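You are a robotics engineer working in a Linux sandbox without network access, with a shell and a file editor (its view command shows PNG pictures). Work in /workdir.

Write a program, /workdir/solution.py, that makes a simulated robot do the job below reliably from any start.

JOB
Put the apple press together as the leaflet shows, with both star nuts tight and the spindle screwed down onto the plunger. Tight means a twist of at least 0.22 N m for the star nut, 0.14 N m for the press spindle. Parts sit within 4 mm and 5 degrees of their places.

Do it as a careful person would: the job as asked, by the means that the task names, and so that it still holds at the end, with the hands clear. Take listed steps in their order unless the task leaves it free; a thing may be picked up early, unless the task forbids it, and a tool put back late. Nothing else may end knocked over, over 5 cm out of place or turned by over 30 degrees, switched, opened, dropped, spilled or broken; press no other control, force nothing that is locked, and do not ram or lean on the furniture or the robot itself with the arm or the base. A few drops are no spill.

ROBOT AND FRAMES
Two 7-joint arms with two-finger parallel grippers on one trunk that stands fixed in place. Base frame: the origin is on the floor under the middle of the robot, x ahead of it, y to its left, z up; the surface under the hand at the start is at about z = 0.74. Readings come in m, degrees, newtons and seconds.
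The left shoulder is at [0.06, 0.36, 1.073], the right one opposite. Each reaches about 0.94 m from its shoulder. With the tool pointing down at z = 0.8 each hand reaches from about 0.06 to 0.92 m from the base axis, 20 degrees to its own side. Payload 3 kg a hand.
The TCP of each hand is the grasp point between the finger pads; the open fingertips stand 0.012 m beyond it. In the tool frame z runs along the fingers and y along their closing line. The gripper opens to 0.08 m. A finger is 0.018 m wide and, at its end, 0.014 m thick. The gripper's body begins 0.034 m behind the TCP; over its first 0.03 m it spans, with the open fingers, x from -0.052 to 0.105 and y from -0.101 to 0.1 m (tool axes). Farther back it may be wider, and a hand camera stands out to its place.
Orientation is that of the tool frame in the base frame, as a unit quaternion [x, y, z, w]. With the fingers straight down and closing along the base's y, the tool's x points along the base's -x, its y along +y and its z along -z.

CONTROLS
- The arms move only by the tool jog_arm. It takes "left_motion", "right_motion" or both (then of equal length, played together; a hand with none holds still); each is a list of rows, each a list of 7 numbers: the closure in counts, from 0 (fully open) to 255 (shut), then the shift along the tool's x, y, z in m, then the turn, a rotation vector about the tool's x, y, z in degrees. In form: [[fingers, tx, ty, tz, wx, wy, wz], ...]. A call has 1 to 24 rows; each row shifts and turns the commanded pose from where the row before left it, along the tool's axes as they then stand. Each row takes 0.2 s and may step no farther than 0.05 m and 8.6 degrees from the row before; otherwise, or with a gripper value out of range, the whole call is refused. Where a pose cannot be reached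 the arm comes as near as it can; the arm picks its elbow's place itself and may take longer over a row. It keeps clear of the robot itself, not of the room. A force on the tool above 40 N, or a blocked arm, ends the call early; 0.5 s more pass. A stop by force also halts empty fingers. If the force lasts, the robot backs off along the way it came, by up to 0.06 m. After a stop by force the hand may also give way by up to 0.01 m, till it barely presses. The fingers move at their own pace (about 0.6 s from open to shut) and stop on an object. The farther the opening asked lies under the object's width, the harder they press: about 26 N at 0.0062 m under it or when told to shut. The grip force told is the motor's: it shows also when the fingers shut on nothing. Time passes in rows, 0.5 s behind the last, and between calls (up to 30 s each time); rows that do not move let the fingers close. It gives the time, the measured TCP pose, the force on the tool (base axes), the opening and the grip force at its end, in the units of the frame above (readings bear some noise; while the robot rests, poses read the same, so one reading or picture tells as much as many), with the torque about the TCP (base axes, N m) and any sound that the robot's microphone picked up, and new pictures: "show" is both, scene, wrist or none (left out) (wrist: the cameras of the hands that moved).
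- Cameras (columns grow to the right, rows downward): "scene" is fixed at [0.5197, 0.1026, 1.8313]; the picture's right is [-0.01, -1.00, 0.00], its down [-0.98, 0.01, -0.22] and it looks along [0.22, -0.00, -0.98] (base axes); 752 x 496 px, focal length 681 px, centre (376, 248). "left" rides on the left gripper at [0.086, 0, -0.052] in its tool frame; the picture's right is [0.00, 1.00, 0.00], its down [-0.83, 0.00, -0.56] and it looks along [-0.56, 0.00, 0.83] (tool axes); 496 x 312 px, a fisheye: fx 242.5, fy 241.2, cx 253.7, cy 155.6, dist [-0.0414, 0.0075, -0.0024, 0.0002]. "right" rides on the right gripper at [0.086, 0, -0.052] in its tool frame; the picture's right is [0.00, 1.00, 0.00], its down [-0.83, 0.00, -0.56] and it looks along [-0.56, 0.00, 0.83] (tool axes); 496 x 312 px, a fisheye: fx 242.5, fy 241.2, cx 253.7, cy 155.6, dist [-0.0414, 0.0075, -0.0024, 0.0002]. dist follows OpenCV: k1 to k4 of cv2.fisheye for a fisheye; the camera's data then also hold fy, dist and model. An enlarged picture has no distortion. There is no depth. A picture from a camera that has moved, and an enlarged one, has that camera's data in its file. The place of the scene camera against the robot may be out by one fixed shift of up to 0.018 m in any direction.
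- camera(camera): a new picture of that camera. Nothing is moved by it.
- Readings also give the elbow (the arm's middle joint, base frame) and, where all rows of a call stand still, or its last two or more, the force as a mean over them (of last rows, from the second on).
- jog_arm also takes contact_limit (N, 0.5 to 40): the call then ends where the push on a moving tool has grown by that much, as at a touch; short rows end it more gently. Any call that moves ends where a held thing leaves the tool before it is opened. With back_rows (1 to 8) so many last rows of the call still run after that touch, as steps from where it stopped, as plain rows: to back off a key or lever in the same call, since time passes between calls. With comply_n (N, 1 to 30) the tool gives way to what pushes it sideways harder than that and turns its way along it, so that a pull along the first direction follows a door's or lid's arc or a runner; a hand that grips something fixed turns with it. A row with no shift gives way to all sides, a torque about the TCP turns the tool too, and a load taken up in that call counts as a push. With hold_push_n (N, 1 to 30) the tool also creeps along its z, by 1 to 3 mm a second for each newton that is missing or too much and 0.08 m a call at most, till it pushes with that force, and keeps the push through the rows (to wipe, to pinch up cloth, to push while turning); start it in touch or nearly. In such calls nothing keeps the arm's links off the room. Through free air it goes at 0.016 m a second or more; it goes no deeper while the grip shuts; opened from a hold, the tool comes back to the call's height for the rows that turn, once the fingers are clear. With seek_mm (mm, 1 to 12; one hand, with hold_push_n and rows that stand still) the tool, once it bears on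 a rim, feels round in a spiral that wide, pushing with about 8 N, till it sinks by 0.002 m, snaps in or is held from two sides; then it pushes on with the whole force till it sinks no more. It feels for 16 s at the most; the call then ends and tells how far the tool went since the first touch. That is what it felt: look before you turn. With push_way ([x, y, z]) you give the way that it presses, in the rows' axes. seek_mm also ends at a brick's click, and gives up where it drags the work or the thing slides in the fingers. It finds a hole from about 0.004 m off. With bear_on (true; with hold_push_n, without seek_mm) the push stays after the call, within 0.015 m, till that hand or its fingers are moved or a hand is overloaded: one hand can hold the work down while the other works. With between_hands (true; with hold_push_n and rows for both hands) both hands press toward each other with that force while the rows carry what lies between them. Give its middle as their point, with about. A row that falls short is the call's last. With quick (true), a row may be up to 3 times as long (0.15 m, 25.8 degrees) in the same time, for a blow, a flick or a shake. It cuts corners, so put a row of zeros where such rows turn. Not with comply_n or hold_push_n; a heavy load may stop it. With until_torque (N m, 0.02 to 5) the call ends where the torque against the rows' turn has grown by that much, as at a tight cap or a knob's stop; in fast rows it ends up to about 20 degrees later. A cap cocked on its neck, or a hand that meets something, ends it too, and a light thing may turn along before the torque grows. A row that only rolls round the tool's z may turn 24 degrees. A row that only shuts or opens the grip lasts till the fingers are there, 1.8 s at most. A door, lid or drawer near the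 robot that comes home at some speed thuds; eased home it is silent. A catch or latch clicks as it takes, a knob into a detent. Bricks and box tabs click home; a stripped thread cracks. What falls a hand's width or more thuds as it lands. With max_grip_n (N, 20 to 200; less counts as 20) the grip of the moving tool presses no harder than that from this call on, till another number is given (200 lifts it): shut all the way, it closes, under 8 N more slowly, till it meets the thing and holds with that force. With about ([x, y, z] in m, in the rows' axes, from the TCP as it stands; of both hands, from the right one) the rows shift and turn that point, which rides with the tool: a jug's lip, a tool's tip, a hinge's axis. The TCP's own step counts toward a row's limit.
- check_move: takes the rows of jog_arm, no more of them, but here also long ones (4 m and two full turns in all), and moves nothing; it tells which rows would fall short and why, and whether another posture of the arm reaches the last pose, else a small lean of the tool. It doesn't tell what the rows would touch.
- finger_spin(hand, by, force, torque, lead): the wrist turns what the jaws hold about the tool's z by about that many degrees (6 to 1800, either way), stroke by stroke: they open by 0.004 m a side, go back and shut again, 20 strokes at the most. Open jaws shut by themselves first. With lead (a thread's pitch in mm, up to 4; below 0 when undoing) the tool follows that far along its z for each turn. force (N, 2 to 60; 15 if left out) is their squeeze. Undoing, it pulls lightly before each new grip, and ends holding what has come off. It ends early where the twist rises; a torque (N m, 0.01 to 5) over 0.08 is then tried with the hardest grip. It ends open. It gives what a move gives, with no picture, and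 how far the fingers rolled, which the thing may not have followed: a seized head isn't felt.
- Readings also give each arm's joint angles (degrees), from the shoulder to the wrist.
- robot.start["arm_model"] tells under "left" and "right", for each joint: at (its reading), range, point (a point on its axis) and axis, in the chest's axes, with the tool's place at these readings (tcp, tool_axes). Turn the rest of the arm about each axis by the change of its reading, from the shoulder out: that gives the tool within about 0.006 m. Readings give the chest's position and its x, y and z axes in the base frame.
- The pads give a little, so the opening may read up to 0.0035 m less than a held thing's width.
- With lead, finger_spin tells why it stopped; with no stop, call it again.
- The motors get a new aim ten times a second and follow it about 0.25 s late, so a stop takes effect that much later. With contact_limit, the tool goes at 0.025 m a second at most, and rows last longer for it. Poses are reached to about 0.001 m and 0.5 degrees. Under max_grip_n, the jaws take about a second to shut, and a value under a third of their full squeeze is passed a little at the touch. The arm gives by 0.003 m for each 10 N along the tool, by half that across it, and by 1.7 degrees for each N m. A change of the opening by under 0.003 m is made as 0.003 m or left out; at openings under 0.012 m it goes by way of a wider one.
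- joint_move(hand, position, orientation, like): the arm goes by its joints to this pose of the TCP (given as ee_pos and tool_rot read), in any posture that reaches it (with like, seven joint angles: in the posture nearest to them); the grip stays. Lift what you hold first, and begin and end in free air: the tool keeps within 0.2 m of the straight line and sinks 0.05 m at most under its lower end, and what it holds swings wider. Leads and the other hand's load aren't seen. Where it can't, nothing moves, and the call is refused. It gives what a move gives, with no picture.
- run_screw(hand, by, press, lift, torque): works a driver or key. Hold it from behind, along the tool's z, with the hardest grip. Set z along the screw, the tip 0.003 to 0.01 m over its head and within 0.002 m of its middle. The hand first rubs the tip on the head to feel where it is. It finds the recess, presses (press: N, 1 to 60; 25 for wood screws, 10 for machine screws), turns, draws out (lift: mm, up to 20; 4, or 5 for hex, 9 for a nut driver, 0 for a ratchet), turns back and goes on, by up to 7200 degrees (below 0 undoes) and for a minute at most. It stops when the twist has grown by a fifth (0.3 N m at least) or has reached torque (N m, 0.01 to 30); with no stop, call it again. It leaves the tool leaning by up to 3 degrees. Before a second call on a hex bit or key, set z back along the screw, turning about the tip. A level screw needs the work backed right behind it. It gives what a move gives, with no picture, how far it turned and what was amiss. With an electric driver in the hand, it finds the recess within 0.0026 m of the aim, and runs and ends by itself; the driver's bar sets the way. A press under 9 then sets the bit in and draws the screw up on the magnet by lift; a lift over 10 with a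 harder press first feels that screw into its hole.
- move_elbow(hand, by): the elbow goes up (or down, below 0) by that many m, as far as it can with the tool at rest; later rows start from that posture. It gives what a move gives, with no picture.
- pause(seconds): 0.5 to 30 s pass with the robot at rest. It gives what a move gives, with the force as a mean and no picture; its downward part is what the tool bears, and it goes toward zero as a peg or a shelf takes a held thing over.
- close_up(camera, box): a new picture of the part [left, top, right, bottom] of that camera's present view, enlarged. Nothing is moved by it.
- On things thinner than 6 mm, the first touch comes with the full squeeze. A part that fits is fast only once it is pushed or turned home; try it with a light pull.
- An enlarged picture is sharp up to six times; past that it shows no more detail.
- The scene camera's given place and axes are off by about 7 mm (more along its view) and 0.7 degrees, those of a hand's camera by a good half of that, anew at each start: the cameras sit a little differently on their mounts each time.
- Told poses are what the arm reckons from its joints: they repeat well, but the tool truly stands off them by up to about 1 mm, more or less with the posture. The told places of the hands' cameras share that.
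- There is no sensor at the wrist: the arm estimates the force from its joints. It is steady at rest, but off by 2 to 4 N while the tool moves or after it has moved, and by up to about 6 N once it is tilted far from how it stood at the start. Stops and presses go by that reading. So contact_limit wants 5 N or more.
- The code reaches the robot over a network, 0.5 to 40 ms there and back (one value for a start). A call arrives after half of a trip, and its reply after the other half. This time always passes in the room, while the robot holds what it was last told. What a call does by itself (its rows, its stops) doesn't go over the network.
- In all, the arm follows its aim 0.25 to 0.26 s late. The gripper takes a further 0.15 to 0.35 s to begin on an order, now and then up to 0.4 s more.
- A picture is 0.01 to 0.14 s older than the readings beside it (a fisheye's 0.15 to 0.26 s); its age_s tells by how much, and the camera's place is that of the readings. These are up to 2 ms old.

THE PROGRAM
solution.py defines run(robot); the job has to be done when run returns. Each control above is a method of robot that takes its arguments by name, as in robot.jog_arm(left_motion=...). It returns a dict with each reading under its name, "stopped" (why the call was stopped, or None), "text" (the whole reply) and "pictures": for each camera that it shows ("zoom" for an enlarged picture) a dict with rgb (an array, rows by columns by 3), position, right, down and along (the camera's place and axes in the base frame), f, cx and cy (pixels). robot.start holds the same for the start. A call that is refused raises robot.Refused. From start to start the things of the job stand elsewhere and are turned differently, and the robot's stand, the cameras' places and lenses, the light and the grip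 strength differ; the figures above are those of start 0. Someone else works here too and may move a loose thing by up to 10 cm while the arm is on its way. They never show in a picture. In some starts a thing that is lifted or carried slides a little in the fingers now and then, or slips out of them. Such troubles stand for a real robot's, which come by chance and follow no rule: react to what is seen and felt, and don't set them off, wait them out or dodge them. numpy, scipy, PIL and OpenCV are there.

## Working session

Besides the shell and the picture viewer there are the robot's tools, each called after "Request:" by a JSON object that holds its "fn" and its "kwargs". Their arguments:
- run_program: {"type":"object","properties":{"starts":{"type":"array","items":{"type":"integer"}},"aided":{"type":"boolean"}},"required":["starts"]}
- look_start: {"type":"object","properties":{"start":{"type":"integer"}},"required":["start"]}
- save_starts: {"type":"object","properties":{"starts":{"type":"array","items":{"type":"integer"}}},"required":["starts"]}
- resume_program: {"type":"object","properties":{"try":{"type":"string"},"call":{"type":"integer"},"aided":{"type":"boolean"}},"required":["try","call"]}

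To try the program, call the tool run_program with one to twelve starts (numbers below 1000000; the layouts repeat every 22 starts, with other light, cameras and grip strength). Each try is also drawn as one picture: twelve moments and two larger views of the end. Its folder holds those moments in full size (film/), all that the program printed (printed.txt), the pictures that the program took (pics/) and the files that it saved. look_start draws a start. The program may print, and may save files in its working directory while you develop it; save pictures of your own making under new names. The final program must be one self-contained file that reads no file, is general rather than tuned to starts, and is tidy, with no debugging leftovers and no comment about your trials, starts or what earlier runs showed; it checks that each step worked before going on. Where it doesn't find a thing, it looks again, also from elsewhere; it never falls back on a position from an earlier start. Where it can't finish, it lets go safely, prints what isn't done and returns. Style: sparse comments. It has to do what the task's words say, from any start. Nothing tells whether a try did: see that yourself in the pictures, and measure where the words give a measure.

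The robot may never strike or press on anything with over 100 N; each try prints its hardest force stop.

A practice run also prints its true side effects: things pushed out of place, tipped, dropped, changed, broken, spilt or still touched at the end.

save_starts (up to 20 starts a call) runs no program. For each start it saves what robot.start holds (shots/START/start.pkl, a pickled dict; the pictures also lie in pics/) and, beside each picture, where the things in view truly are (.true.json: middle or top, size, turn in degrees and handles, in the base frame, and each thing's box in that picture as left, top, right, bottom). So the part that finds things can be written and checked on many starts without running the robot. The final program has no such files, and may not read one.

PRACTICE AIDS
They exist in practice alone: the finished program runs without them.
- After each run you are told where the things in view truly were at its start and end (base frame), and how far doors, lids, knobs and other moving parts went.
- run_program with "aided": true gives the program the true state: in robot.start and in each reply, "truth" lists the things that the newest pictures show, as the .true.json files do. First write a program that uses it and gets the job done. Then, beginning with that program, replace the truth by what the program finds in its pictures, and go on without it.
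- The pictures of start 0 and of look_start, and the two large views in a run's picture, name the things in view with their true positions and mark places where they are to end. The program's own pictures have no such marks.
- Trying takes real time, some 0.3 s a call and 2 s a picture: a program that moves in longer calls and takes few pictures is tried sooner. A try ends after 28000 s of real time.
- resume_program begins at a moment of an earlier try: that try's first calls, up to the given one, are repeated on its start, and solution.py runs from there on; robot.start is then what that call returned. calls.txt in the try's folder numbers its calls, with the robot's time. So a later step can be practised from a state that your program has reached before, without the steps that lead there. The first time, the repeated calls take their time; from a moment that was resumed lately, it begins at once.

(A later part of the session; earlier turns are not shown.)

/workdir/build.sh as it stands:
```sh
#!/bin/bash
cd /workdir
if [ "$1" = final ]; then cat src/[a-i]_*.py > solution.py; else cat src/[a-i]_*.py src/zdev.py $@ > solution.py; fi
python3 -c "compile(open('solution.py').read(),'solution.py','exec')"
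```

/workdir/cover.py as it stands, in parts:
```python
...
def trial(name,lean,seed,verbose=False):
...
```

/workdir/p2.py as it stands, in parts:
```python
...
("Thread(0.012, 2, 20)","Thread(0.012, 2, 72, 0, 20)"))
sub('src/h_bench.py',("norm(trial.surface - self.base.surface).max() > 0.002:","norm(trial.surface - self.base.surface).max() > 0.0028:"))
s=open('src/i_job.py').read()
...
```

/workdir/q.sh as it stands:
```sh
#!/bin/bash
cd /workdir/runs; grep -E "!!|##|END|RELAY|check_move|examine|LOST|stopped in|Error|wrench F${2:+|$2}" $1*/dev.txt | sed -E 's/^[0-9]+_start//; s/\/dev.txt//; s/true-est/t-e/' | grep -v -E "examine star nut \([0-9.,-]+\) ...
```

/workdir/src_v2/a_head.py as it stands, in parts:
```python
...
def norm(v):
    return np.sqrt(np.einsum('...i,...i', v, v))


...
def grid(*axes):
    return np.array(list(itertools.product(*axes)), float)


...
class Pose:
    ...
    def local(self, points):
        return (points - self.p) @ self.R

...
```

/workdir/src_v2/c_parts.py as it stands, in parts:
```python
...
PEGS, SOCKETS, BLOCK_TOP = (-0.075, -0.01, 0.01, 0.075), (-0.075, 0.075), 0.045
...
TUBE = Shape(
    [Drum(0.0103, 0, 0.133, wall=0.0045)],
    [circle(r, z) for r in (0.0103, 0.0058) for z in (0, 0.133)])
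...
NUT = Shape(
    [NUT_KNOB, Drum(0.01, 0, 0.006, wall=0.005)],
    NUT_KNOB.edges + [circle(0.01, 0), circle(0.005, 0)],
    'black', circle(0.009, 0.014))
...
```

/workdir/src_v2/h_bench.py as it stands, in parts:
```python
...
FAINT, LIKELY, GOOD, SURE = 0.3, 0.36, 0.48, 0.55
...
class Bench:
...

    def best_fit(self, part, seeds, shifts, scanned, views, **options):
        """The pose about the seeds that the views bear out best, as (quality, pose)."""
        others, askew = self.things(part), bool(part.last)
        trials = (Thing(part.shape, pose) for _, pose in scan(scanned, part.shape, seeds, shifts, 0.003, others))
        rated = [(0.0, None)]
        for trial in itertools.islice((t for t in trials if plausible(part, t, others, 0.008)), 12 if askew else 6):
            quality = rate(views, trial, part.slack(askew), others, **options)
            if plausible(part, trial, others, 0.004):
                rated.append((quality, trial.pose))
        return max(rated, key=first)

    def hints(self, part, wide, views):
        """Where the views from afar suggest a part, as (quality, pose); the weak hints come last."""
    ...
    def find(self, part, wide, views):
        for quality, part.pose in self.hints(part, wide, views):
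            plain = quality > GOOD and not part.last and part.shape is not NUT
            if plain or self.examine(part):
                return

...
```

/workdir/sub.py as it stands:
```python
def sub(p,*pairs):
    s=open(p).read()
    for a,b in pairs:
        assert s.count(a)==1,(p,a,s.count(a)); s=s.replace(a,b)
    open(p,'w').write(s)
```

```bash
cd /workdir && python3 - <<'E'
from sub import sub
sub('src/h_bench.py',
('''    def best_fit(self''','''    def pegged(self, body):
        """Whether it is a tube on a peg of the block; there even its faint, mirroring sides are proof enough."""
        if body.shape is not TUBE or not self.block.pose:
            return False
        return norm(self.block.pose.local(body.middle) - TUBE.middle - grid(PEGS, [0], [BLOCK_TOP])).min() < 0.006

    def best_fit(self'''),
("rated.append((quality, trial.pose))\n        return max(rated, key=first)\n\n    def hints","rated.append((quality + 0.14 * self.pegged(trial), trial.pose))\n        return max(rated, key=first)\n\n    def hints"),
("plain = quality > GOOD and not part.last and part.shape is not NUT","plain = quality > GOOD and not part.last and (part.shape not in (NUT, TUBE) or self.pegged(part))"))
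E
cat src/zdrop.py
```

```text
# ---- dev only: lets parts fall on the way, to exercise the recoveries
import random
DROPPED = set()
_follow2 = Arm.follow
def follow2(self, poses, **o):
    part = self.load
    if part and TAG[0] == 'travel' and id(part) not in DROPPED and len(poses) > 5:
        DROPPED.add(id(part))
        rng = random.Random(int(part.pose.p[1] * 1e6))
        if rng.random() < CHANCE.get(part.name, 0):
            k = max(1, int(len(poses) * rng.uniform(*SPAN)) - 3)
            if k > 18: _follow2(self, poses[:k - 10]); poses, k = poses[k - 10:], 10
            rows = self.rows(poses[:k + 3])[self.side + '_motion']
            for r in rows[k:]: r[0] = int(np.clip(255 * (1 - (self.width + 0.008) / OPEN), 0, 255))
            rows += [[rows[-1][0], 0, 0, 0, 0, 0, 0]]
            self.robot.jog_arm(**{self.side + '_motion': rows})
            self.read(self.robot.jog_arm(**{self.side + '_motion': [[255, 0, 0, 0, 0, 0, 0]] * 4}))
            self.aim, self.shift = poses[:k + 3][-1], None
            t = [t for t in TRUTH[0] if t['name'] == NAMES[part.name]]
            say(f'## DROP {part.name} at {k}/{len(poses)} from {mm((self.pose @ self.grip).p)} w {mm(self.width)} ->', [(mm(x['centre']), x['tilt']) for x in t])
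            self.carry()
            return _follow2(self, poses[k + 3:] or poses[-1:], **o)
    return _follow2(self, poses, **o)
Arm.follow = follow2
SPAN = (0.05, 0.65)
CHANCE = {'juice dish': 0, 'cage': 0.2, 'plunger': 0.6, 'spacer tube': 0.45, 'cross beam': 0.9, 'star nut': 0.6, 'spindle': 0.9}
```

```bash
cd /workdir && sed -i "s/^CHANCE = .*/CHANCE = {'juice dish': 0.4, 'cage': 0.7, 'plunger': 0.7, 'spacer tube': 0.2, 'cross beam': 0.6, 'star nut': 0.35, 'spindle': 0.6}/; s/^SPAN = .*/SPAN = (0.05, 0.8)/" src/zdrop.py && ./build.sh src/zdrop.py
```

```text
(no output)
```

Request:
{"fn": "run_program", "kwargs": {"starts": [133,144,145,146,147,148,149,150], "aided": true}}

```text
start 133: the program ran to its end; ended at 1659 s after 1013 calls; force stops 0; side effects: none; picture: runs/051_start133/film.png
truly, at the start (base frame, m): juice dish middle [0.618, 0.375, 0.755], turned -88.0 degrees; slatted cage middle [0.732, 0.541, 0.782], turned -98.0 degrees; press plunger middle [0.806, 0.402, 0.798], turned -84.0 degrees; spacer tube middle [0.881, -0.116, 0.851], turned -104.0 degrees; spacer tube middle [0.865, -0.179, 0.851], turned -104.0 degrees; cross beam middle [0.609, -0.123, 0.755], turned -113.0 degrees; star nut middle [0.712, -0.129, 0.751], turned -100.0 degrees; star nut middle [0.745, -0.236, 0.751], turned -57.0 degrees; press spindle middle [0.844, -0.262, 0.792], turned -104.0 degrees; apple press base middle [0.77, 0.11, 0.832], turned -90.0 degrees
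truly, at the end (base frame, m): juice dish middle [0.77, 0.111, 0.772], turned -131.0 degrees; slatted cage middle [0.77, 0.111, 0.803], turned -126.0 degrees; press plunger middle [0.771, 0.11, 0.824], turned -99.0 degrees; spacer tube middle [0.77, 0.007, 0.823], turned -100.0 degrees; spacer tube middle [0.77, 0.213, 0.823], turned -90.0 degrees; cross beam middle [0.769, 0.111, 0.905], turned -90.0 degrees; star nut middle [0.77, 0.213, 0.923], turned -122.0 degrees; star nut middle [0.824, -0.074, 0.751], turned -84.0 degrees; press spindle middle [0.844, -0.262, 0.792], turned -104.0 degrees
trouble: the juice dish is not where it was
trouble: the spacer tube slipped out of the right hand
trouble: no place to see the spacer tube from
trouble: the spacer tube was not found
trouble: the cross beam slipped out of the left hand
trouble: the cross beam has slid to the fingertips
trouble: the star nut slipped out of the right hand
trouble: the star nut slipped out of the right hand
trouble: no way to bring the star nut to its place
trouble: no way to bring the star nut to its place
trouble: no way to bring the star nut to its place
trouble: the star nut was not found
trouble: no way to bring the star nut to its place
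trouble: no way to bring the star nut to its place
stopped, as too many attempts failed; not done: star nut tight, spindle screwed down

start 144: the program ran to its end; ended at 1823 s after 1003 calls; force stops 0; side effects: press screw on the floor; picture: runs/051_start144/film.png
truly, at the start (base frame, m): juice dish middle [0.626, 0.368, 0.755], turned -94.0 degrees; slatted cage middle [0.823, 0.508, 0.782], turned -92.0 degrees; press plunger middle [0.816, 0.304, 0.798], turned -97.0 degrees; spacer tube middle [0.792, -0.134, 0.851], turned -94.0 degrees; spacer tube middle [0.787, -0.199, 0.851], turned -94.0 degrees; cross beam middle [0.611, -0.16, 0.755], turned -75.0 degrees; star nut middle [0.708, -0.058, 0.751], turned -94.0 degrees; star nut middle [0.699, -0.178, 0.751], turned -100.0 degrees; press spindle middle [0.781, -0.284, 0.792], turned -94.0 degrees; apple press base middle [0.77, 0.11, 0.832], turned -90.0 degrees; peg block middle [0.786, -0.209, 0.78], turned -94.0 degrees
truly, at the end (base frame, m): juice dish middle [0.769, 0.11, 0.772], turned -141.0 degrees; slatted cage middle [0.769, 0.11, 0.803], turned -117.0 degrees; press plunger middle [0.77, 0.11, 0.824], turned -84.0 degrees; spacer tube middle [0.769, 0.213, 0.823], turned -111.0 degrees; spacer tube middle [0.768, 0.007, 0.823], turned -88.0 degrees; cross beam middle [0.769, 0.109, 0.905], turned -90.0 degrees; star nut middle [0.77, 0.213, 0.923], turned -106.0 degrees; star nut middle [0.768, 0.007, 0.923], turned -95.0 degrees; press spindle middle [0.57, -0.825, 0.018], turned -102.0 degrees
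trouble: the juice dish slipped out of the left hand
trouble: the spacer tube slipped out of the left hand
trouble: the spindle slipped out of the right hand
trouble: the spindle was not found
trouble: the spindle was not found
trouble: the spindle was not found
trouble: the spindle was not found
trouble: the spindle was not found
trouble: the spindle was not found
trouble: the spindle was not found
stopped, as too many attempts failed; not done: spindle screwed down

start 145: the program ran to its end; ended at 688 s after 473 calls; force stops 0; side effects: none; picture: runs/051_start145/film.png
truly, at the start (base frame, m): juice dish middle [0.629, 0.349, 0.755], turned -95.0 degrees; slatted cage middle [0.795, 0.538, 0.782], turned -81.0 degrees; press plunger middle [0.802, 0.393, 0.798], turned -109.0 degrees; spacer tube middle [0.817, -0.148, 0.851], turned -79.0 degrees; spacer tube middle [0.83, -0.212, 0.851], turned -79.0 degrees; cross beam middle [0.576, -0.055, 0.755], turned -83.0 degrees; star nut middle [0.673, -0.053, 0.751], turned -84.0 degrees; star nut middle [0.727, -0.217, 0.751], turned -82.0 degrees; press spindle middle [0.846, -0.296, 0.792], turned -79.0 degrees; peg block middle [0.832, -0.222, 0.78], turned -79.0 degrees; apple press base middle [0.77, 0.11, 0.832], turned -90.0 degrees
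truly, at the end (base frame, m): juice dish middle [0.772, 0.109, 0.772], turned 127.0 degrees; slatted cage middle [0.773, 0.109, 0.803], turned 16.0 degrees; press plunger middle [0.623, 0.06, 0.77], turned 75.0 degrees; spacer tube middle [0.817, -0.148, 0.851], turned -79.0 degrees; spacer tube middle [0.83, -0.212, 0.851], turned -79.0 degrees; cross beam middle [0.574, -0.056, 0.755], turned -81.0 degrees; star nut middle [0.673, -0.053, 0.751], turned -84.0 degrees; star nut middle [0.727, -0.217, 0.751], turned -82.0 degrees; press spindle middle [0.846, -0.296, 0.792], turned -79.0 degrees
trouble: the juice dish slipped out of the right hand
trouble: the cage slipped out of the left hand
trouble: the plunger slipped out of the left hand
trouble: no way to bring the plunger to its place
trouble: no way to bring the plunger to its place
trouble: no way to bring the plunger to its place
trouble: no way to bring the plunger to its place
trouble: no way to bring the plunger to its place
trouble: no way to bring the plunger to its place
trouble: no way to bring the plunger to its place
stopped, as too many attempts failed; not done: plunger in the cage, spacer tube on its rod, spacer tube on its rod, cross beam on the tubes, star nut tight, star nut tight, spindle screwed down

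start 146: the program ran to its end; ended at 2310 s after 1257 calls; force stops 0; side effects: press nut0 on the floor; picture: runs/051_start146/film.png
truly, at the start (base frame, m): juice dish middle [0.628, 0.358, 0.755], turned -93.0 degrees; slatted cage middle [0.807, 0.503, 0.782], turned -51.0 degrees; press plunger middle [0.796, 0.321, 0.798], turned -86.0 degrees; spacer tube middle [0.829, -0.117, 0.851], turned -101.0 degrees; spacer tube middle [0.817, -0.18, 0.851], turned -101.0 degrees; cross beam middle [0.613, -0.085, 0.755], turned -80.0 degrees; star nut middle [0.716, -0.066, 0.751], turned -118.0 degrees; star nut middle [0.707, -0.248, 0.751], turned -115.0 degrees; press spindle middle [0.802, -0.264, 0.792], turned -101.0 degrees; peg block middle [0.815, -0.19, 0.78], turned -101.0 degrees
truly, at the end (base frame, m): juice dish middle [0.77, 0.111, 0.772], turned -139.0 degrees; slatted cage middle [0.77, 0.11, 0.803], turned -81.0 degrees; press plunger middle [0.77, 0.11, 0.824], turned -86.0 degrees; spacer tube middle [0.769, 0.213, 0.823], turned -123.0 degrees; spacer tube middle [0.769, 0.007, 0.823], turned -83.0 degrees; cross beam middle [0.769, 0.11, 0.905], turned -90.0 degrees; star nut middle [1.137, -0.334, 0.011], turned -48.0 degrees; star nut middle [0.77, 0.213, 0.923], turned -109.0 degrees; press spindle middle [0.802, -0.264, 0.792], turned -101.0 degrees
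trouble: the star nut slipped out of the left hand
trouble: the star nut slipped out of the right hand
trouble: the star nut was not found
trouble: the star nut was not found
trouble: the star nut was not found
trouble: the star nut was not found
trouble: the star nut was not found
trouble: the star nut was not found
trouble: the star nut was not found
trouble: the star nut was not found
stopped, as too many attempts failed; not done: star nut tight, spindle screwed down

start 147: the program ran to its end; ended at 837 s after 506 calls; force stops 0; side effects: none; picture: runs/051_start147/film.png
truly, at the start (base frame, m): juice dish middle [0.661, 0.332, 0.755], turned -90.0 degrees; slatted cage middle [0.83, 0.504, 0.782], turned -70.0 degrees; press plunger middle [0.838, 0.333, 0.798], turned -111.0 degrees; spacer tube middle [0.865, -0.102, 0.851], turned -111.0 degrees; spacer tube middle [0.842, -0.163, 0.851], turned -111.0 degrees; cross beam middle [0.631, -0.194, 0.755], turned -95.0 degrees; star nut middle [0.698, -0.141, 0.751], turned -104.0 degrees; star nut middle [0.707, -0.249, 0.751], turned -91.0 degrees; press spindle middle [0.813, -0.243, 0.792], turned -111.0 degrees; peg block middle [0.839, -0.173, 0.78], turned -111.0 degrees
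truly, at the end (base frame, m): juice dish middle [0.77, 0.11, 0.772], turned -134.0 degrees; slatted cage middle [0.769, 0.11, 0.803], turned -97.0 degrees; press plunger middle [0.77, 0.11, 0.824], turned -96.0 degrees; spacer tube middle [0.77, 0.213, 0.823], turned -112.0 degrees; spacer tube middle [0.771, -0.062, 0.75], turned -113.0 degrees; cross beam middle [0.631, -0.194, 0.755], turned -95.0 degrees; star nut middle [0.698, -0.141, 0.751], turned -104.0 degrees; star nut middle [0.707, -0.249, 0.751], turned -91.0 degrees; press spindle middle [0.813, -0.244, 0.792], turned -111.0 degrees
trouble: the spacer tube slipped out of the right hand
trouble: no way to bring the spacer tube to its place
trouble: no way to bring the spacer tube to its place
trouble: no way to bring the spacer tube to its place
trouble: no way to bring the spacer tube to its place
trouble: no way to bring the spacer tube to its place
trouble: no way to bring the spacer tube to its place
trouble: no way to bring the spacer tube to its place
trouble: no way to bring the spacer tube to its place
stopped, as too many attempts failed; not done: spacer tube on its rod, cross beam on the tubes, star nut tight, star nut tight, spindle screwed down

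start 148: the program ran to its end; ended at 1673 s after 918 calls; force stops 0; side effects: none; picture: runs/051_start148/film.png
truly, at the start (base frame, m): juice dish middle [0.628, 0.338, 0.755], turned -84.0 degrees; slatted cage middle [0.71, 0.537, 0.782], turned -71.0 degrees; press plunger middle [0.795, 0.302, 0.798], turned -101.0 degrees; spacer tube middle [0.821, -0.144, 0.851], turned -91.0 degrees; spacer tube middle [0.82, -0.209, 0.851], turned -91.0 degrees; cross beam middle [0.616, -0.151, 0.755], turned -92.0 degrees; star nut middle [0.75, -0.051, 0.751], turned -91.0 degrees; star nut middle [0.737, -0.118, 0.751], turned -87.0 degrees; press spindle middle [0.818, -0.294, 0.792], turned -91.0 degrees; apple press base middle [0.77, 0.11, 0.832], turned -90.0 degrees; peg block middle [0.819, -0.219, 0.78], turned -91.0 degrees
truly, at the end (base frame, m): juice dish middle [0.771, 0.11, 0.772], turned -142.0 degrees; slatted cage middle [0.77, 0.11, 0.803], turned 6.0 degrees; press plunger middle [0.769, 0.11, 0.824], turned -102.0 degrees; spacer tube middle [0.769, 0.213, 0.823], turned -128.0 degrees; spacer tube middle [0.77, 0.007, 0.823], turned -81.0 degrees; cross beam middle [0.769, 0.109, 0.905], turned -90.0 degrees; star nut middle [0.77, 0.007, 0.923], turned -107.0 degrees; star nut middle [0.77, 0.213, 0.923], turned 165.0 degrees; press spindle middle [0.769, 0.109, 0.93], turned -80.0 degrees
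trouble: the juice dish slipped out of the right hand
trouble: the cage slipped out of the left hand
trouble: the cross beam is not where it was
trouble: the cross beam slipped out of the left hand
trouble: the star nut slipped out of the left hand
trouble: the star nut slipped out of the right hand

start 149: the program ran to its end; ended at 1545 s after 814 calls; force stops 0; side effects: none; picture: runs/051_start149/film.png
truly, at the start (base frame, m): juice dish middle [0.66, 0.35, 0.755], turned -90.0 degrees; slatted cage middle [0.81, 0.517, 0.782], turned -102.0 degrees; press plunger middle [0.847, 0.308, 0.798], turned -91.0 degrees; spacer tube middle [0.81, -0.084, 0.851], turned -71.0 degrees; spacer tube middle [0.831, -0.145, 0.851], turned -71.0 degrees; cross beam middle [0.587, -0.125, 0.755], turned -81.0 degrees; star nut middle [0.688, -0.14, 0.751], turned -96.0 degrees; star nut middle [0.706, -0.207, 0.751], turned -102.0 degrees; press spindle middle [0.858, -0.226, 0.792], turned -71.0 degrees; peg block middle [0.834, -0.155, 0.78], turned -71.0 degrees; apple press base middle [0.77, 0.11, 0.832], turned -90.0 degrees
truly, at the end (base frame, m): juice dish middle [0.771, 0.11, 0.772], turned -141.0 degrees; slatted cage middle [0.771, 0.11, 0.803], turned -128.0 degrees; press plunger middle [0.77, 0.111, 0.824], turned -104.0 degrees; spacer tube middle [0.769, 0.213, 0.823], turned -15.0 degrees; spacer tube middle [0.77, 0.007, 0.823], turned -60.0 degrees; cross beam middle [0.77, 0.109, 0.905], turned -90.0 degrees; star nut middle [0.77, 0.213, 0.923], turned 159.0 degrees; star nut middle [0.77, 0.007, 0.923], turned -125.0 degrees; press spindle middle [0.77, 0.109, 0.93], turned -31.0 degrees
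trouble: the juice dish slipped out of the left hand
trouble: the plunger slipped out of the left hand
trouble: the star nut slipped out of the left hand
trouble: the star nut is not where it was

start 150: the program ran to its end; ended at 1576 s after 844 calls; force stops 0; side effects: none; picture: runs/051_start150/film.png
truly, at the start (base frame, m): juice dish middle [0.652, 0.347, 0.755], turned -88.0 degrees; slatted cage middle [0.816, 0.514, 0.782], turned -97.0 degrees; press plunger middle [0.82, 0.346, 0.798], turned -98.0 degrees; spacer tube middle [0.81, -0.118, 0.851], turned -94.0 degrees; spacer tube middle [0.805, -0.183, 0.851], turned -94.0 degrees; cross beam middle [0.603, -0.087, 0.755], turned -74.0 degrees; star nut middle [0.693, -0.155, 0.751], turned -78.0 degrees; star nut middle [0.707, -0.259, 0.751], turned -91.0 degrees; press spindle middle [0.799, -0.268, 0.792], turned -94.0 degrees; peg block middle [0.804, -0.193, 0.78], turned -94.0 degrees; apple press base middle [0.77, 0.11, 0.832], turned -90.0 degrees
truly, at the end (base frame, m): juice dish middle [0.769, 0.11, 0.772], turned -127.0 degrees; slatted cage middle [0.769, 0.11, 0.803], turned 11.0 degrees; press plunger middle [0.769, 0.111, 0.824], turned -113.0 degrees; spacer tube middle [0.769, 0.213, 0.823], turned -46.0 degrees; spacer tube middle [0.769, 0.007, 0.823], turned -87.0 degrees; cross beam middle [0.768, 0.109, 0.905], turned -90.0 degrees; star nut middle [0.769, 0.213, 0.923], turned -89.0 degrees; star nut middle [0.768, 0.007, 0.923], turned -119.0 degrees; press spindle middle [0.768, 0.109, 0.93], turned -93.0 degrees
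trouble: the juice dish slipped out of the left hand
trouble: the cage slipped out of the left hand
trouble: the star nut slipped out of the right hand
```

```bash
cd /workdir && ./q.sh 051 | grep -E "DROP|examine|RELAY|no way|END|slid|heard" | grep -v "None" | awk '!s[$1 $3 $4 $5 $6 $7]++' | cut -c1-170
```

```text
133: 138 examine juice dish (595.1,289.3,740.3) lean0.2 | t-e 0.8,-0.4,-0.3 tilt 0  [5s c115 v26]
133: 306 ## DROP spacer tube at 3/13 from 830.3,-59.6,901.1 w 0.0 -> [('856.0,-88.0,851.0', 0), ('770.0,212.0,823.0', 0)]
133: 613 examine spacer tube (855.0,-87.3,784.3) lean0.1 | t-e 1.0,-0.8,0.2 tilt 0  [9s c464 v107]
133: 672 ## DROP cross beam at 1/20 from 609.1,-125.5,826.7 w 0.0 -> [('610.0,-123.0,755.0', 0)]
133: 689 examine cross beam (610.0,-123.2,740.4) lean0.6 | t-e 0.1,0.1,-0.3 tilt 0  [6s c562 v129]
133: 700 !! pick: the cross beam has slid to the fingertips q [0.67, 0.66, 0.66, 0.76, 0.22, 0.29] call 582 view 132
133: 714 examine cross beam (610.8,-122.0,740.2) lean0.2 | t-e 0.3,0.0,-0.1 tilt 0  [6s c603 v138]
133: 950 ## DROP star nut at 9/20 from 754.8,-101.5,883.2 w 0.0 -> [('770.0,213.0,923.0', 0), ('752.0,-136.0,751.0', 0)]
133: 962 examine star nut (750.9,-135.7,740.0) lean0.2 | t-e 1.0,-0.3,0.2 tilt 0  [6s c792 v180]
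133: 991 examine star nut (821.9,-73.5,761.7) lean179.7 | t-e 2.1,-0.5,0.1 tilt 180  [10s c832 v189]
133:1000 !! choose: no way to bring the star nut to its place q [] call 832 view 189
133:1017 examine star nut (821.9,-73.8,761.6) lean179.9 | t-e 2.0,-0.2,0.2 tilt 180  [8s c854 v195]
133:1023 !! choose: no way to bring the star nut to its place q [] call 854 view 195
133:1042 examine star nut (822.2,-73.5,761.7) lean179.8 | t-e 1.7,-0.5,0.1 tilt 180  [11s c878 v201]
133:1051 !! choose: no way to bring the star nut to its place q [] call 878 view 201
133:1257 examine star nut (822.3,-73.8,761.7) lean179.8 | t-e 1.7,-0.2,0.1 tilt 180  [7s c978 v229]
133:1262 !! choose: no way to bring the star nut to its place q [] call 978 view 229
133:1282 examine star nut (821.9,-73.6,761.7) lean179.8 | t-e 2.0,-0.4,0.1 tilt 180  [8s c1004 v235]
133:1287 !! choose: no way to bring the star nut to its place q [] call 1004 view 235
133:1294 END undone ['star nut tight', 'spindle screwed down'] calls 1013 views 236 robot time 1658.8
144: 104 ## DROP juice dish at 2/29 from 617.6,308.2,784.0 w 0.0 -> [('622.0,357.0,755.0', 0)]
144: 118 examine juice dish (623.2,357.4,740.3) lean0.3 | t-e -1.1,-0.5,-0.3 tilt 0  [5s c128 v28]
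144: 246 ## DROP spacer tube at 1/23 from 795.7,-93.3,863.7 w 0.0 -> [('792.0,-135.0,851.0', 0), ('787.0,-199.0,851.0', 0)]
144: 262 examine spacer tube (790.3,-134.7,784.8) lean0.1 | t-e 1.7,-0.5,-0.3 tilt 0  [9s c341 v70]
144: 760 ## DROP spindle at 9/24 from 740.6,-64.4,912.0 w 0.0 -> [('452.0,-790.0,18.0', 75)]
144:1234 END undone ['spindle screwed down'] calls 1003 views 263 robot time 1822.9
145: 137 ## DROP juice dish at 16/27 from 661.8,109.8,807.1 w 0.0 -> [('644.0,110.0,766.0', 9)]
145: 151 examine juice dish (647.0,109.9,750.6) lean8.8 | t-e -0.7,0.0,0.6 tilt 9  [6s c132 v28]
145: 201 ## DROP cage at 10/28 from 593.8,179.4,782.4 w 0.0 -> [('596.0,221.0,782.0', 0)]
145: 216 examine cage (596.7,219.6,740.1) lean0.1 | t-e -0.8,1.3,-0.1 tilt 0  [7s c227 v48]
145: 275 ## DROP plunger at 10/25 from 594.6,178.3,867.5 w 0.0 -> [('623.0,60.0,770.0', 105)]
145: 291 examine plunger (583.7,98.3,785.9) lean104.9 | t-e 0.8,0.5,-1.3 tilt 105  [7s c329 v68]
145: 296 !! choose: no way to bring the plunger to its place q [] call 329 view 68
145: 315 examine plunger (583.9,98.1,785.7) lean104.9 | t-e 0.7,0.6,-1.2 tilt 105  [7s c351 v74]
145: 340 examine plunger (584.4,97.2,785.8) lean104.9 | t-e 0.1,1.5,-1.3 tilt 105  [6s c373 v80]
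145: 367 examine plunger (584.0,98.1,785.7) lean104.9 | t-e 0.5,0.7,-1.2 tilt 105  [9s c397 v86]
145: 398 examine plunger (584.2,97.4,785.8) lean104.9 | t-e 0.2,1.3,-1.3 tilt 105  [9s c421 v92]
145: 431 examine plunger (583.9,98.0,785.8) lean104.9 | t-e 0.6,0.8,-1.3 tilt 105  [9s c443 v98]
145: 459 examine plunger (583.9,98.1,785.9) lean104.9 | t-e 0.5,0.6,-1.3 tilt 105  [7s c465 v104]
145: 479 END undone ['plunger in the cage', 'spacer tube on its rod', 'spacer tube on its rod', 'cross beam on the tubes', 'star nut tight', 'star nut tight', 'spindle sc
146: 388 ## DROP star nut at 11/21 from 754.9,86.7,950.9 w 0.0 -> [('1137.0,-334.0,11.0', 180), ('707.0,-248.0,751.0', 0)]
146: 675 examine star nut (652.5,-248.0,740.1) lean0.6 | t-e -0.5,-1.1,0.1 tilt 0  [11s c536 v125]
146:1844 END undone ['star nut tight', 'spindle screwed down'] calls 1257 views 336 robot time 2310.4
147: 235 ## DROP spacer tube at 7/23 from 817.2,-51.4,937.8 w 0.0 -> [('865.0,-102.0,851.0', 0), ('771.0,-62.0,750.0', 90)]
147: 249 examine spacer tube (832.5,-87.7,750.2) lean90.0 | t-e -0.3,-0.2,-0.2 tilt 90  [7s c287 v61]
147: 330 !! choose: no way to bring the spacer tube to its place q [] call 346 view 74
147: 342 examine spacer tube (832.6,-88.1,750.5) lean90.1 | t-e -0.4,0.1,-0.4 tilt 90  [6s c360 v80]
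147: 397 examine spacer tube (710.1,-36.2,749.7) lean89.9 | t-e -0.3,0.1,0.1 tilt 90  [8s c382 v86]
147: 460 examine spacer tube (710.1,-35.9,749.4) lean90.0 | t-e -0.3,-0.2,0.5 tilt 90  [7s c406 v92]
147: 511 examine spacer tube (710.0,-36.2,749.8) lean89.9 | t-e -0.2,0.2,0.1 tilt 90  [6s c428 v98]
147: 561 examine spacer tube (832.5,-87.7,750.4) lean90.1 | t-e -0.3,-0.2,-0.3 tilt 90  [6s c452 v104]
147: 606 examine spacer tube (832.4,-88.1,750.5) lean90.1 | t-e -0.1,0.1,-0.4 tilt 90  [5s c476 v110]
147: 648 examine spacer tube (832.6,-87.6,750.3) lean90.0 | t-e -0.3,-0.3,-0.3 tilt 90  [7s c500 v116]
147: 680 END undone ['spacer tube on its rod', 'cross beam on the tubes', 'star nut tight', 'star nut tight', 'spindle screwed down'] calls 506 views 117 robot time 836.7
148: 127 examine juice dish (627.3,345.6,740.1) lean0.1 | t-e -0.3,0.4,-0.1 tilt 0  [6s c139 v31]
148: 174 ## DROP cage at 7/33 from 654.2,357.8,783.1 w 0.0 -> [('640.0,330.0,782.0', 0)]
148: 188 examine cage (641.1,329.4,740.1) lean0.1 | t-e -1.1,0.6,-0.1 tilt 0  [6s c237 v51]
148: 386 examine cross beam (643.8,-67.7,740.2) lean0.4 | t-e -0.7,-0.3,-0.0 tilt 0  [10s c489 v106]
148: 399 ## DROP cross beam at 2/18 from 642.7,-25.9,872.0 w 0.0 -> [('644.0,-40.0,755.0', 0)]
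148: 428 examine cross beam (644.6,-40.0,740.2) lean0.4 | t-e -0.5,-0.0,-0.1 tilt 0  [13s c531 v115]
148: 495 ## DROP star nut at 11/39 from 644.9,47.1,781.8 w 0.0 -> [('750.0,-51.0,751.0', 0), ('643.0,-5.0,751.0', 0)]
148: 510 examine star nut (642.6,-4.8,740.0) lean0.1 | t-e 0.4,-0.2,0.2 tilt 0  [7s c627 v139]
148: 687 examine star nut (748.6,-80.4,740.0) lean0.3 | t-e 0.3,0.5,0.2 tilt 0  [7s c751 v166]
148: 980 END undone [] calls 918 views 199 robot time 1673.0
149: 113 ## DROP juice dish at 16/32 from 595.3,109.8,783.9 w 0.0 -> [('595.0,118.0,755.0', 0)]
149: 126 examine juice dish (595.5,117.4,740.2) lean0.2 | t-e -0.5,0.5,-0.2 tilt 0  [5s c128 v28]
149: 207 ## DROP plunger at 13/39 from 595.1,258.3,783.9 w 0.0 -> [('597.0,315.0,798.0', 0)]
149: 221 examine plunger (598.0,315.7,740.1) lean0.1 | t-e -1.0,-0.6,1.4 tilt 0  [7s c277 v59]
149: 413 ## DROP star nut at 9/37 from 645.3,24.1,783.1 w 0.0 -> [('644.0,-16.0,751.0', 0), ('706.0,-207.0,751.0', 0)]
149: 436 examine star nut (644.2,-16.2,740.0) lean0.2 | t-e -0.2,0.2,0.2 tilt 0  [10s c541 v120]
149: 610 examine star nut (781.1,-232.6,740.0) lean0.2 | t-e 0.9,0.6,0.2 tilt 0  [7s c656 v145]
149: 922 END undone [] calls 814 views 177 robot time 1545.2
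150: 109 ## DROP juice dish at 1/28 from 648.8,326.8,799.6 w 0.0 -> [('651.0,349.0,755.0', 0)]
150: 125 examine cross beam (631.0,0.5,740.3) lean0.2 | t-e 1.0,0.5,-0.1 tilt 0  [8s c128 v28]
150: 131 examine juice dish (651.2,348.7,740.2) lean0.1 | t-e -0.1,0.3,-0.2 tilt 0  [6s c138 v30]
150: 185 ## DROP cage at 10/28 from 645.4,180.9,827.6 w 0.0 -> [('644.0,229.0,791.0', 10)]
150: 199 examine cage (650.9,227.7,749.2) lean9.7 | t-e -0.1,-0.5,0.4 tilt 10  [7s c234 v50]
150: 628 ## DROP star nut at 8/21 from 723.4,-141.7,865.6 w 0.0 -> [('769.0,213.0,923.0', 0), ('712.0,-180.0,751.0', 0)]
150: 643 examine star nut (711.6,-180.0,740.0) lean0.1 | t-e 0.4,0.1,0.2 tilt 0  [8s c666 v144]
150: 955 END undone [] calls 844 views 178 robot time 1575.7
```

```bash
cd /workdir && export OMP_NUM_THREADS=1; (timeout 550 python3 cover.py nut2 180 0 40 > m1.txt &  timeout 550 python3 cover.py nut2 90 0 40 > m2.txt; wait); grep -c ^ok m1.txt m2.txt; grep FAIL m1.txt m2.txt | cut -c1-130
```

```text
m1.txt:29
m2.txt:22
m1.txt:FAIL nut2 180 2 (0.91,-0.31) yaw -160 gap 30 4s no way to bring the star nut
m1.txt:FAIL nut2 180 5 (0.91,-0.18) yaw  152 gap 40 7s no way to bring the star nut
m1.txt:FAIL nut2 180 9 (0.88,0.26) yaw    1 gap 22 7s no way to bring the star nut
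m1.txt:FAIL nut2 180 15 (0.92,0.25) yaw   85 gap 7 7s no way to bring the star nut
m1.txt:FAIL nut2 180 20 (0.90,-0.15) yaw   96 gap 17 5s no way to bring the star nut
m1.txt:FAIL nut2 180 22 (0.91,0.18) yaw -171 gap 18 8s no way to bring the star nut
m1.txt:FAIL nut2 180 23 (0.90,-0.31) yaw  141 gap 17 3s no way to bring the star nut
m1.txt:FAIL nut2 180 24 (0.93,0.14) yaw   62 gap 7 8s no way to bring the star nut
m1.txt:FAIL nut2 180 26 (0.93,0.01) yaw  124 gap 40 7s no way to bring the star nut
m1.txt:FAIL nut2 180 34 (0.89,-0.27) yaw  -49 gap 40 5s no way to bring the star nut
m1.txt:FAIL nut2 180 37 (0.87,-0.24) yaw    5 gap 3 5s no way to bring the star nut
m2.txt:FAIL nut2 90 2 (0.91,-0.31) yaw -160 gap 27 3s no way to bring the star nut
m2.txt:FAIL nut2 90 5 (0.91,-0.18) yaw  152 gap 40 6s no way to bring the star nut
m2.txt:FAIL nut2 90 6 (0.66,0.26) yaw   59 gap 26 7s no way to bring the star nut
m2.txt:FAIL nut2 90 9 (0.88,0.26) yaw    1 gap 23 7s no way to bring the star nut
m2.txt:FAIL nut2 90 11 (0.73,-0.08) yaw  153 gap 25 5s no way to bring the star nut
m2.txt:FAIL nut2 90 12 (0.74,-0.13) yaw   60 gap 2 5s no way to bring the star nut
m2.txt:FAIL nut2 90 15 (0.92,0.25) yaw   85 gap 9 7s no way to bring the star nut
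m2.txt:FAIL nut2 90 19 (0.67,0.17) yaw  -86 gap 7 7s no way to bring the star nut
m2.txt:FAIL nut2 90 20 (0.90,-0.15) yaw   96 gap 17 6s no way to bring the star nut
m2.txt:FAIL nut2 90 22 (0.91,0.18) yaw -171 gap 23 8s no way to bring the star nut
m2.txt:FAIL nut2 90 23 (0.90,-0.31) yaw  141 gap 18 3s no way to bring the star nut
m2.txt:FAIL nut2 90 24 (0.93,0.14) yaw   62 gap 7 8s no way to bring the star nut
m2.txt:FAIL nut2 90 25 (0.70,-0.30) yaw  124 gap 40 3s no way to bring the star nut
m2.txt:FAIL nut2 90 26 (0.93,0.01) yaw  124 gap 40 7s no way to bring the star nut
m2.txt:FAIL nut2 90 29 (0.67,-0.05) yaw  -56 gap 23 5s no way to bring the star nut
m2.txt:FAIL nut2 90 34 (0.89,-0.27) yaw  -49 gap 40 4s no way to bring the star nut
m2.txt:FAIL nut2 90 35 (0.76,-0.19) yaw   89 gap 8 4s no way to bring the star nut
m2.txt:FAIL nut2 90 37 (0.87,-0.24) yaw    5 gap 5 4s no way to bring the star nut
```

```bash
cd /workdir && ls && wc -l src/*.py && cat build.sh
```

```text
build.sh
c1.txt
c2.txt
cover.py
dev.py
final_v1.py
keep.py
m1.txt
m2.txt
mock.py
mont.py
mounts.pkl
mounts2.pkl
p1.py
p2.py
p3.py
p4.py
pics
q.sh
rep.py
runs
shots
show.sh
showlog.py
solution.py
src
src_v1
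src_v2
start0
sub.py
t1.py
t10.py
t11.py
t12.py
t13.py
t14.py
t2.py
t20.py
t3.py
t30.py
t31.py
t32.py
t4.py
t40.py
t41.py
t42.py
t43.py
t44.py
t5.py
t6.py
t7.py
t8.py
t9.py
truth.py
v
   122 src/a_head.py
   157 src/b_shapes.py
    80 src/c_parts.py
   225 src/d_vision.py
    38 src/e1.py
    58 src/e2.py
    20 src/e3.py
    26 src/e3b.py
    35 src/e4.py
    21 src/e5.py
    14 src/e6.py
    20 src/e7.py
    21 src/e8.py
    59 src/e9.py
   236 src/e_arm.py
   121 src/f_kit.py
   164 src/g_plan.py
   297 src/h_bench.py
   404 src/i_job.py
    27 src/x1.py
    16 src/x2.py
    12 src/x3.py
    18 src/x4.py
    17 src/x5.py
   138 src/xlib.py
   103 src/zdev.py
    28 src/zdrop.py
     7 src/ztube.py
  2484 total
#!/bin/bash
cd /workdir
if [ "$1" = final ]; then cat src/[a-i]_*.py > solution.py; else cat src/[a-i]_*.py src/zdev.py $@ > solution.py; fi
python3 -c "compile(open('solution.py').read(),'solution.py','exec')"
```

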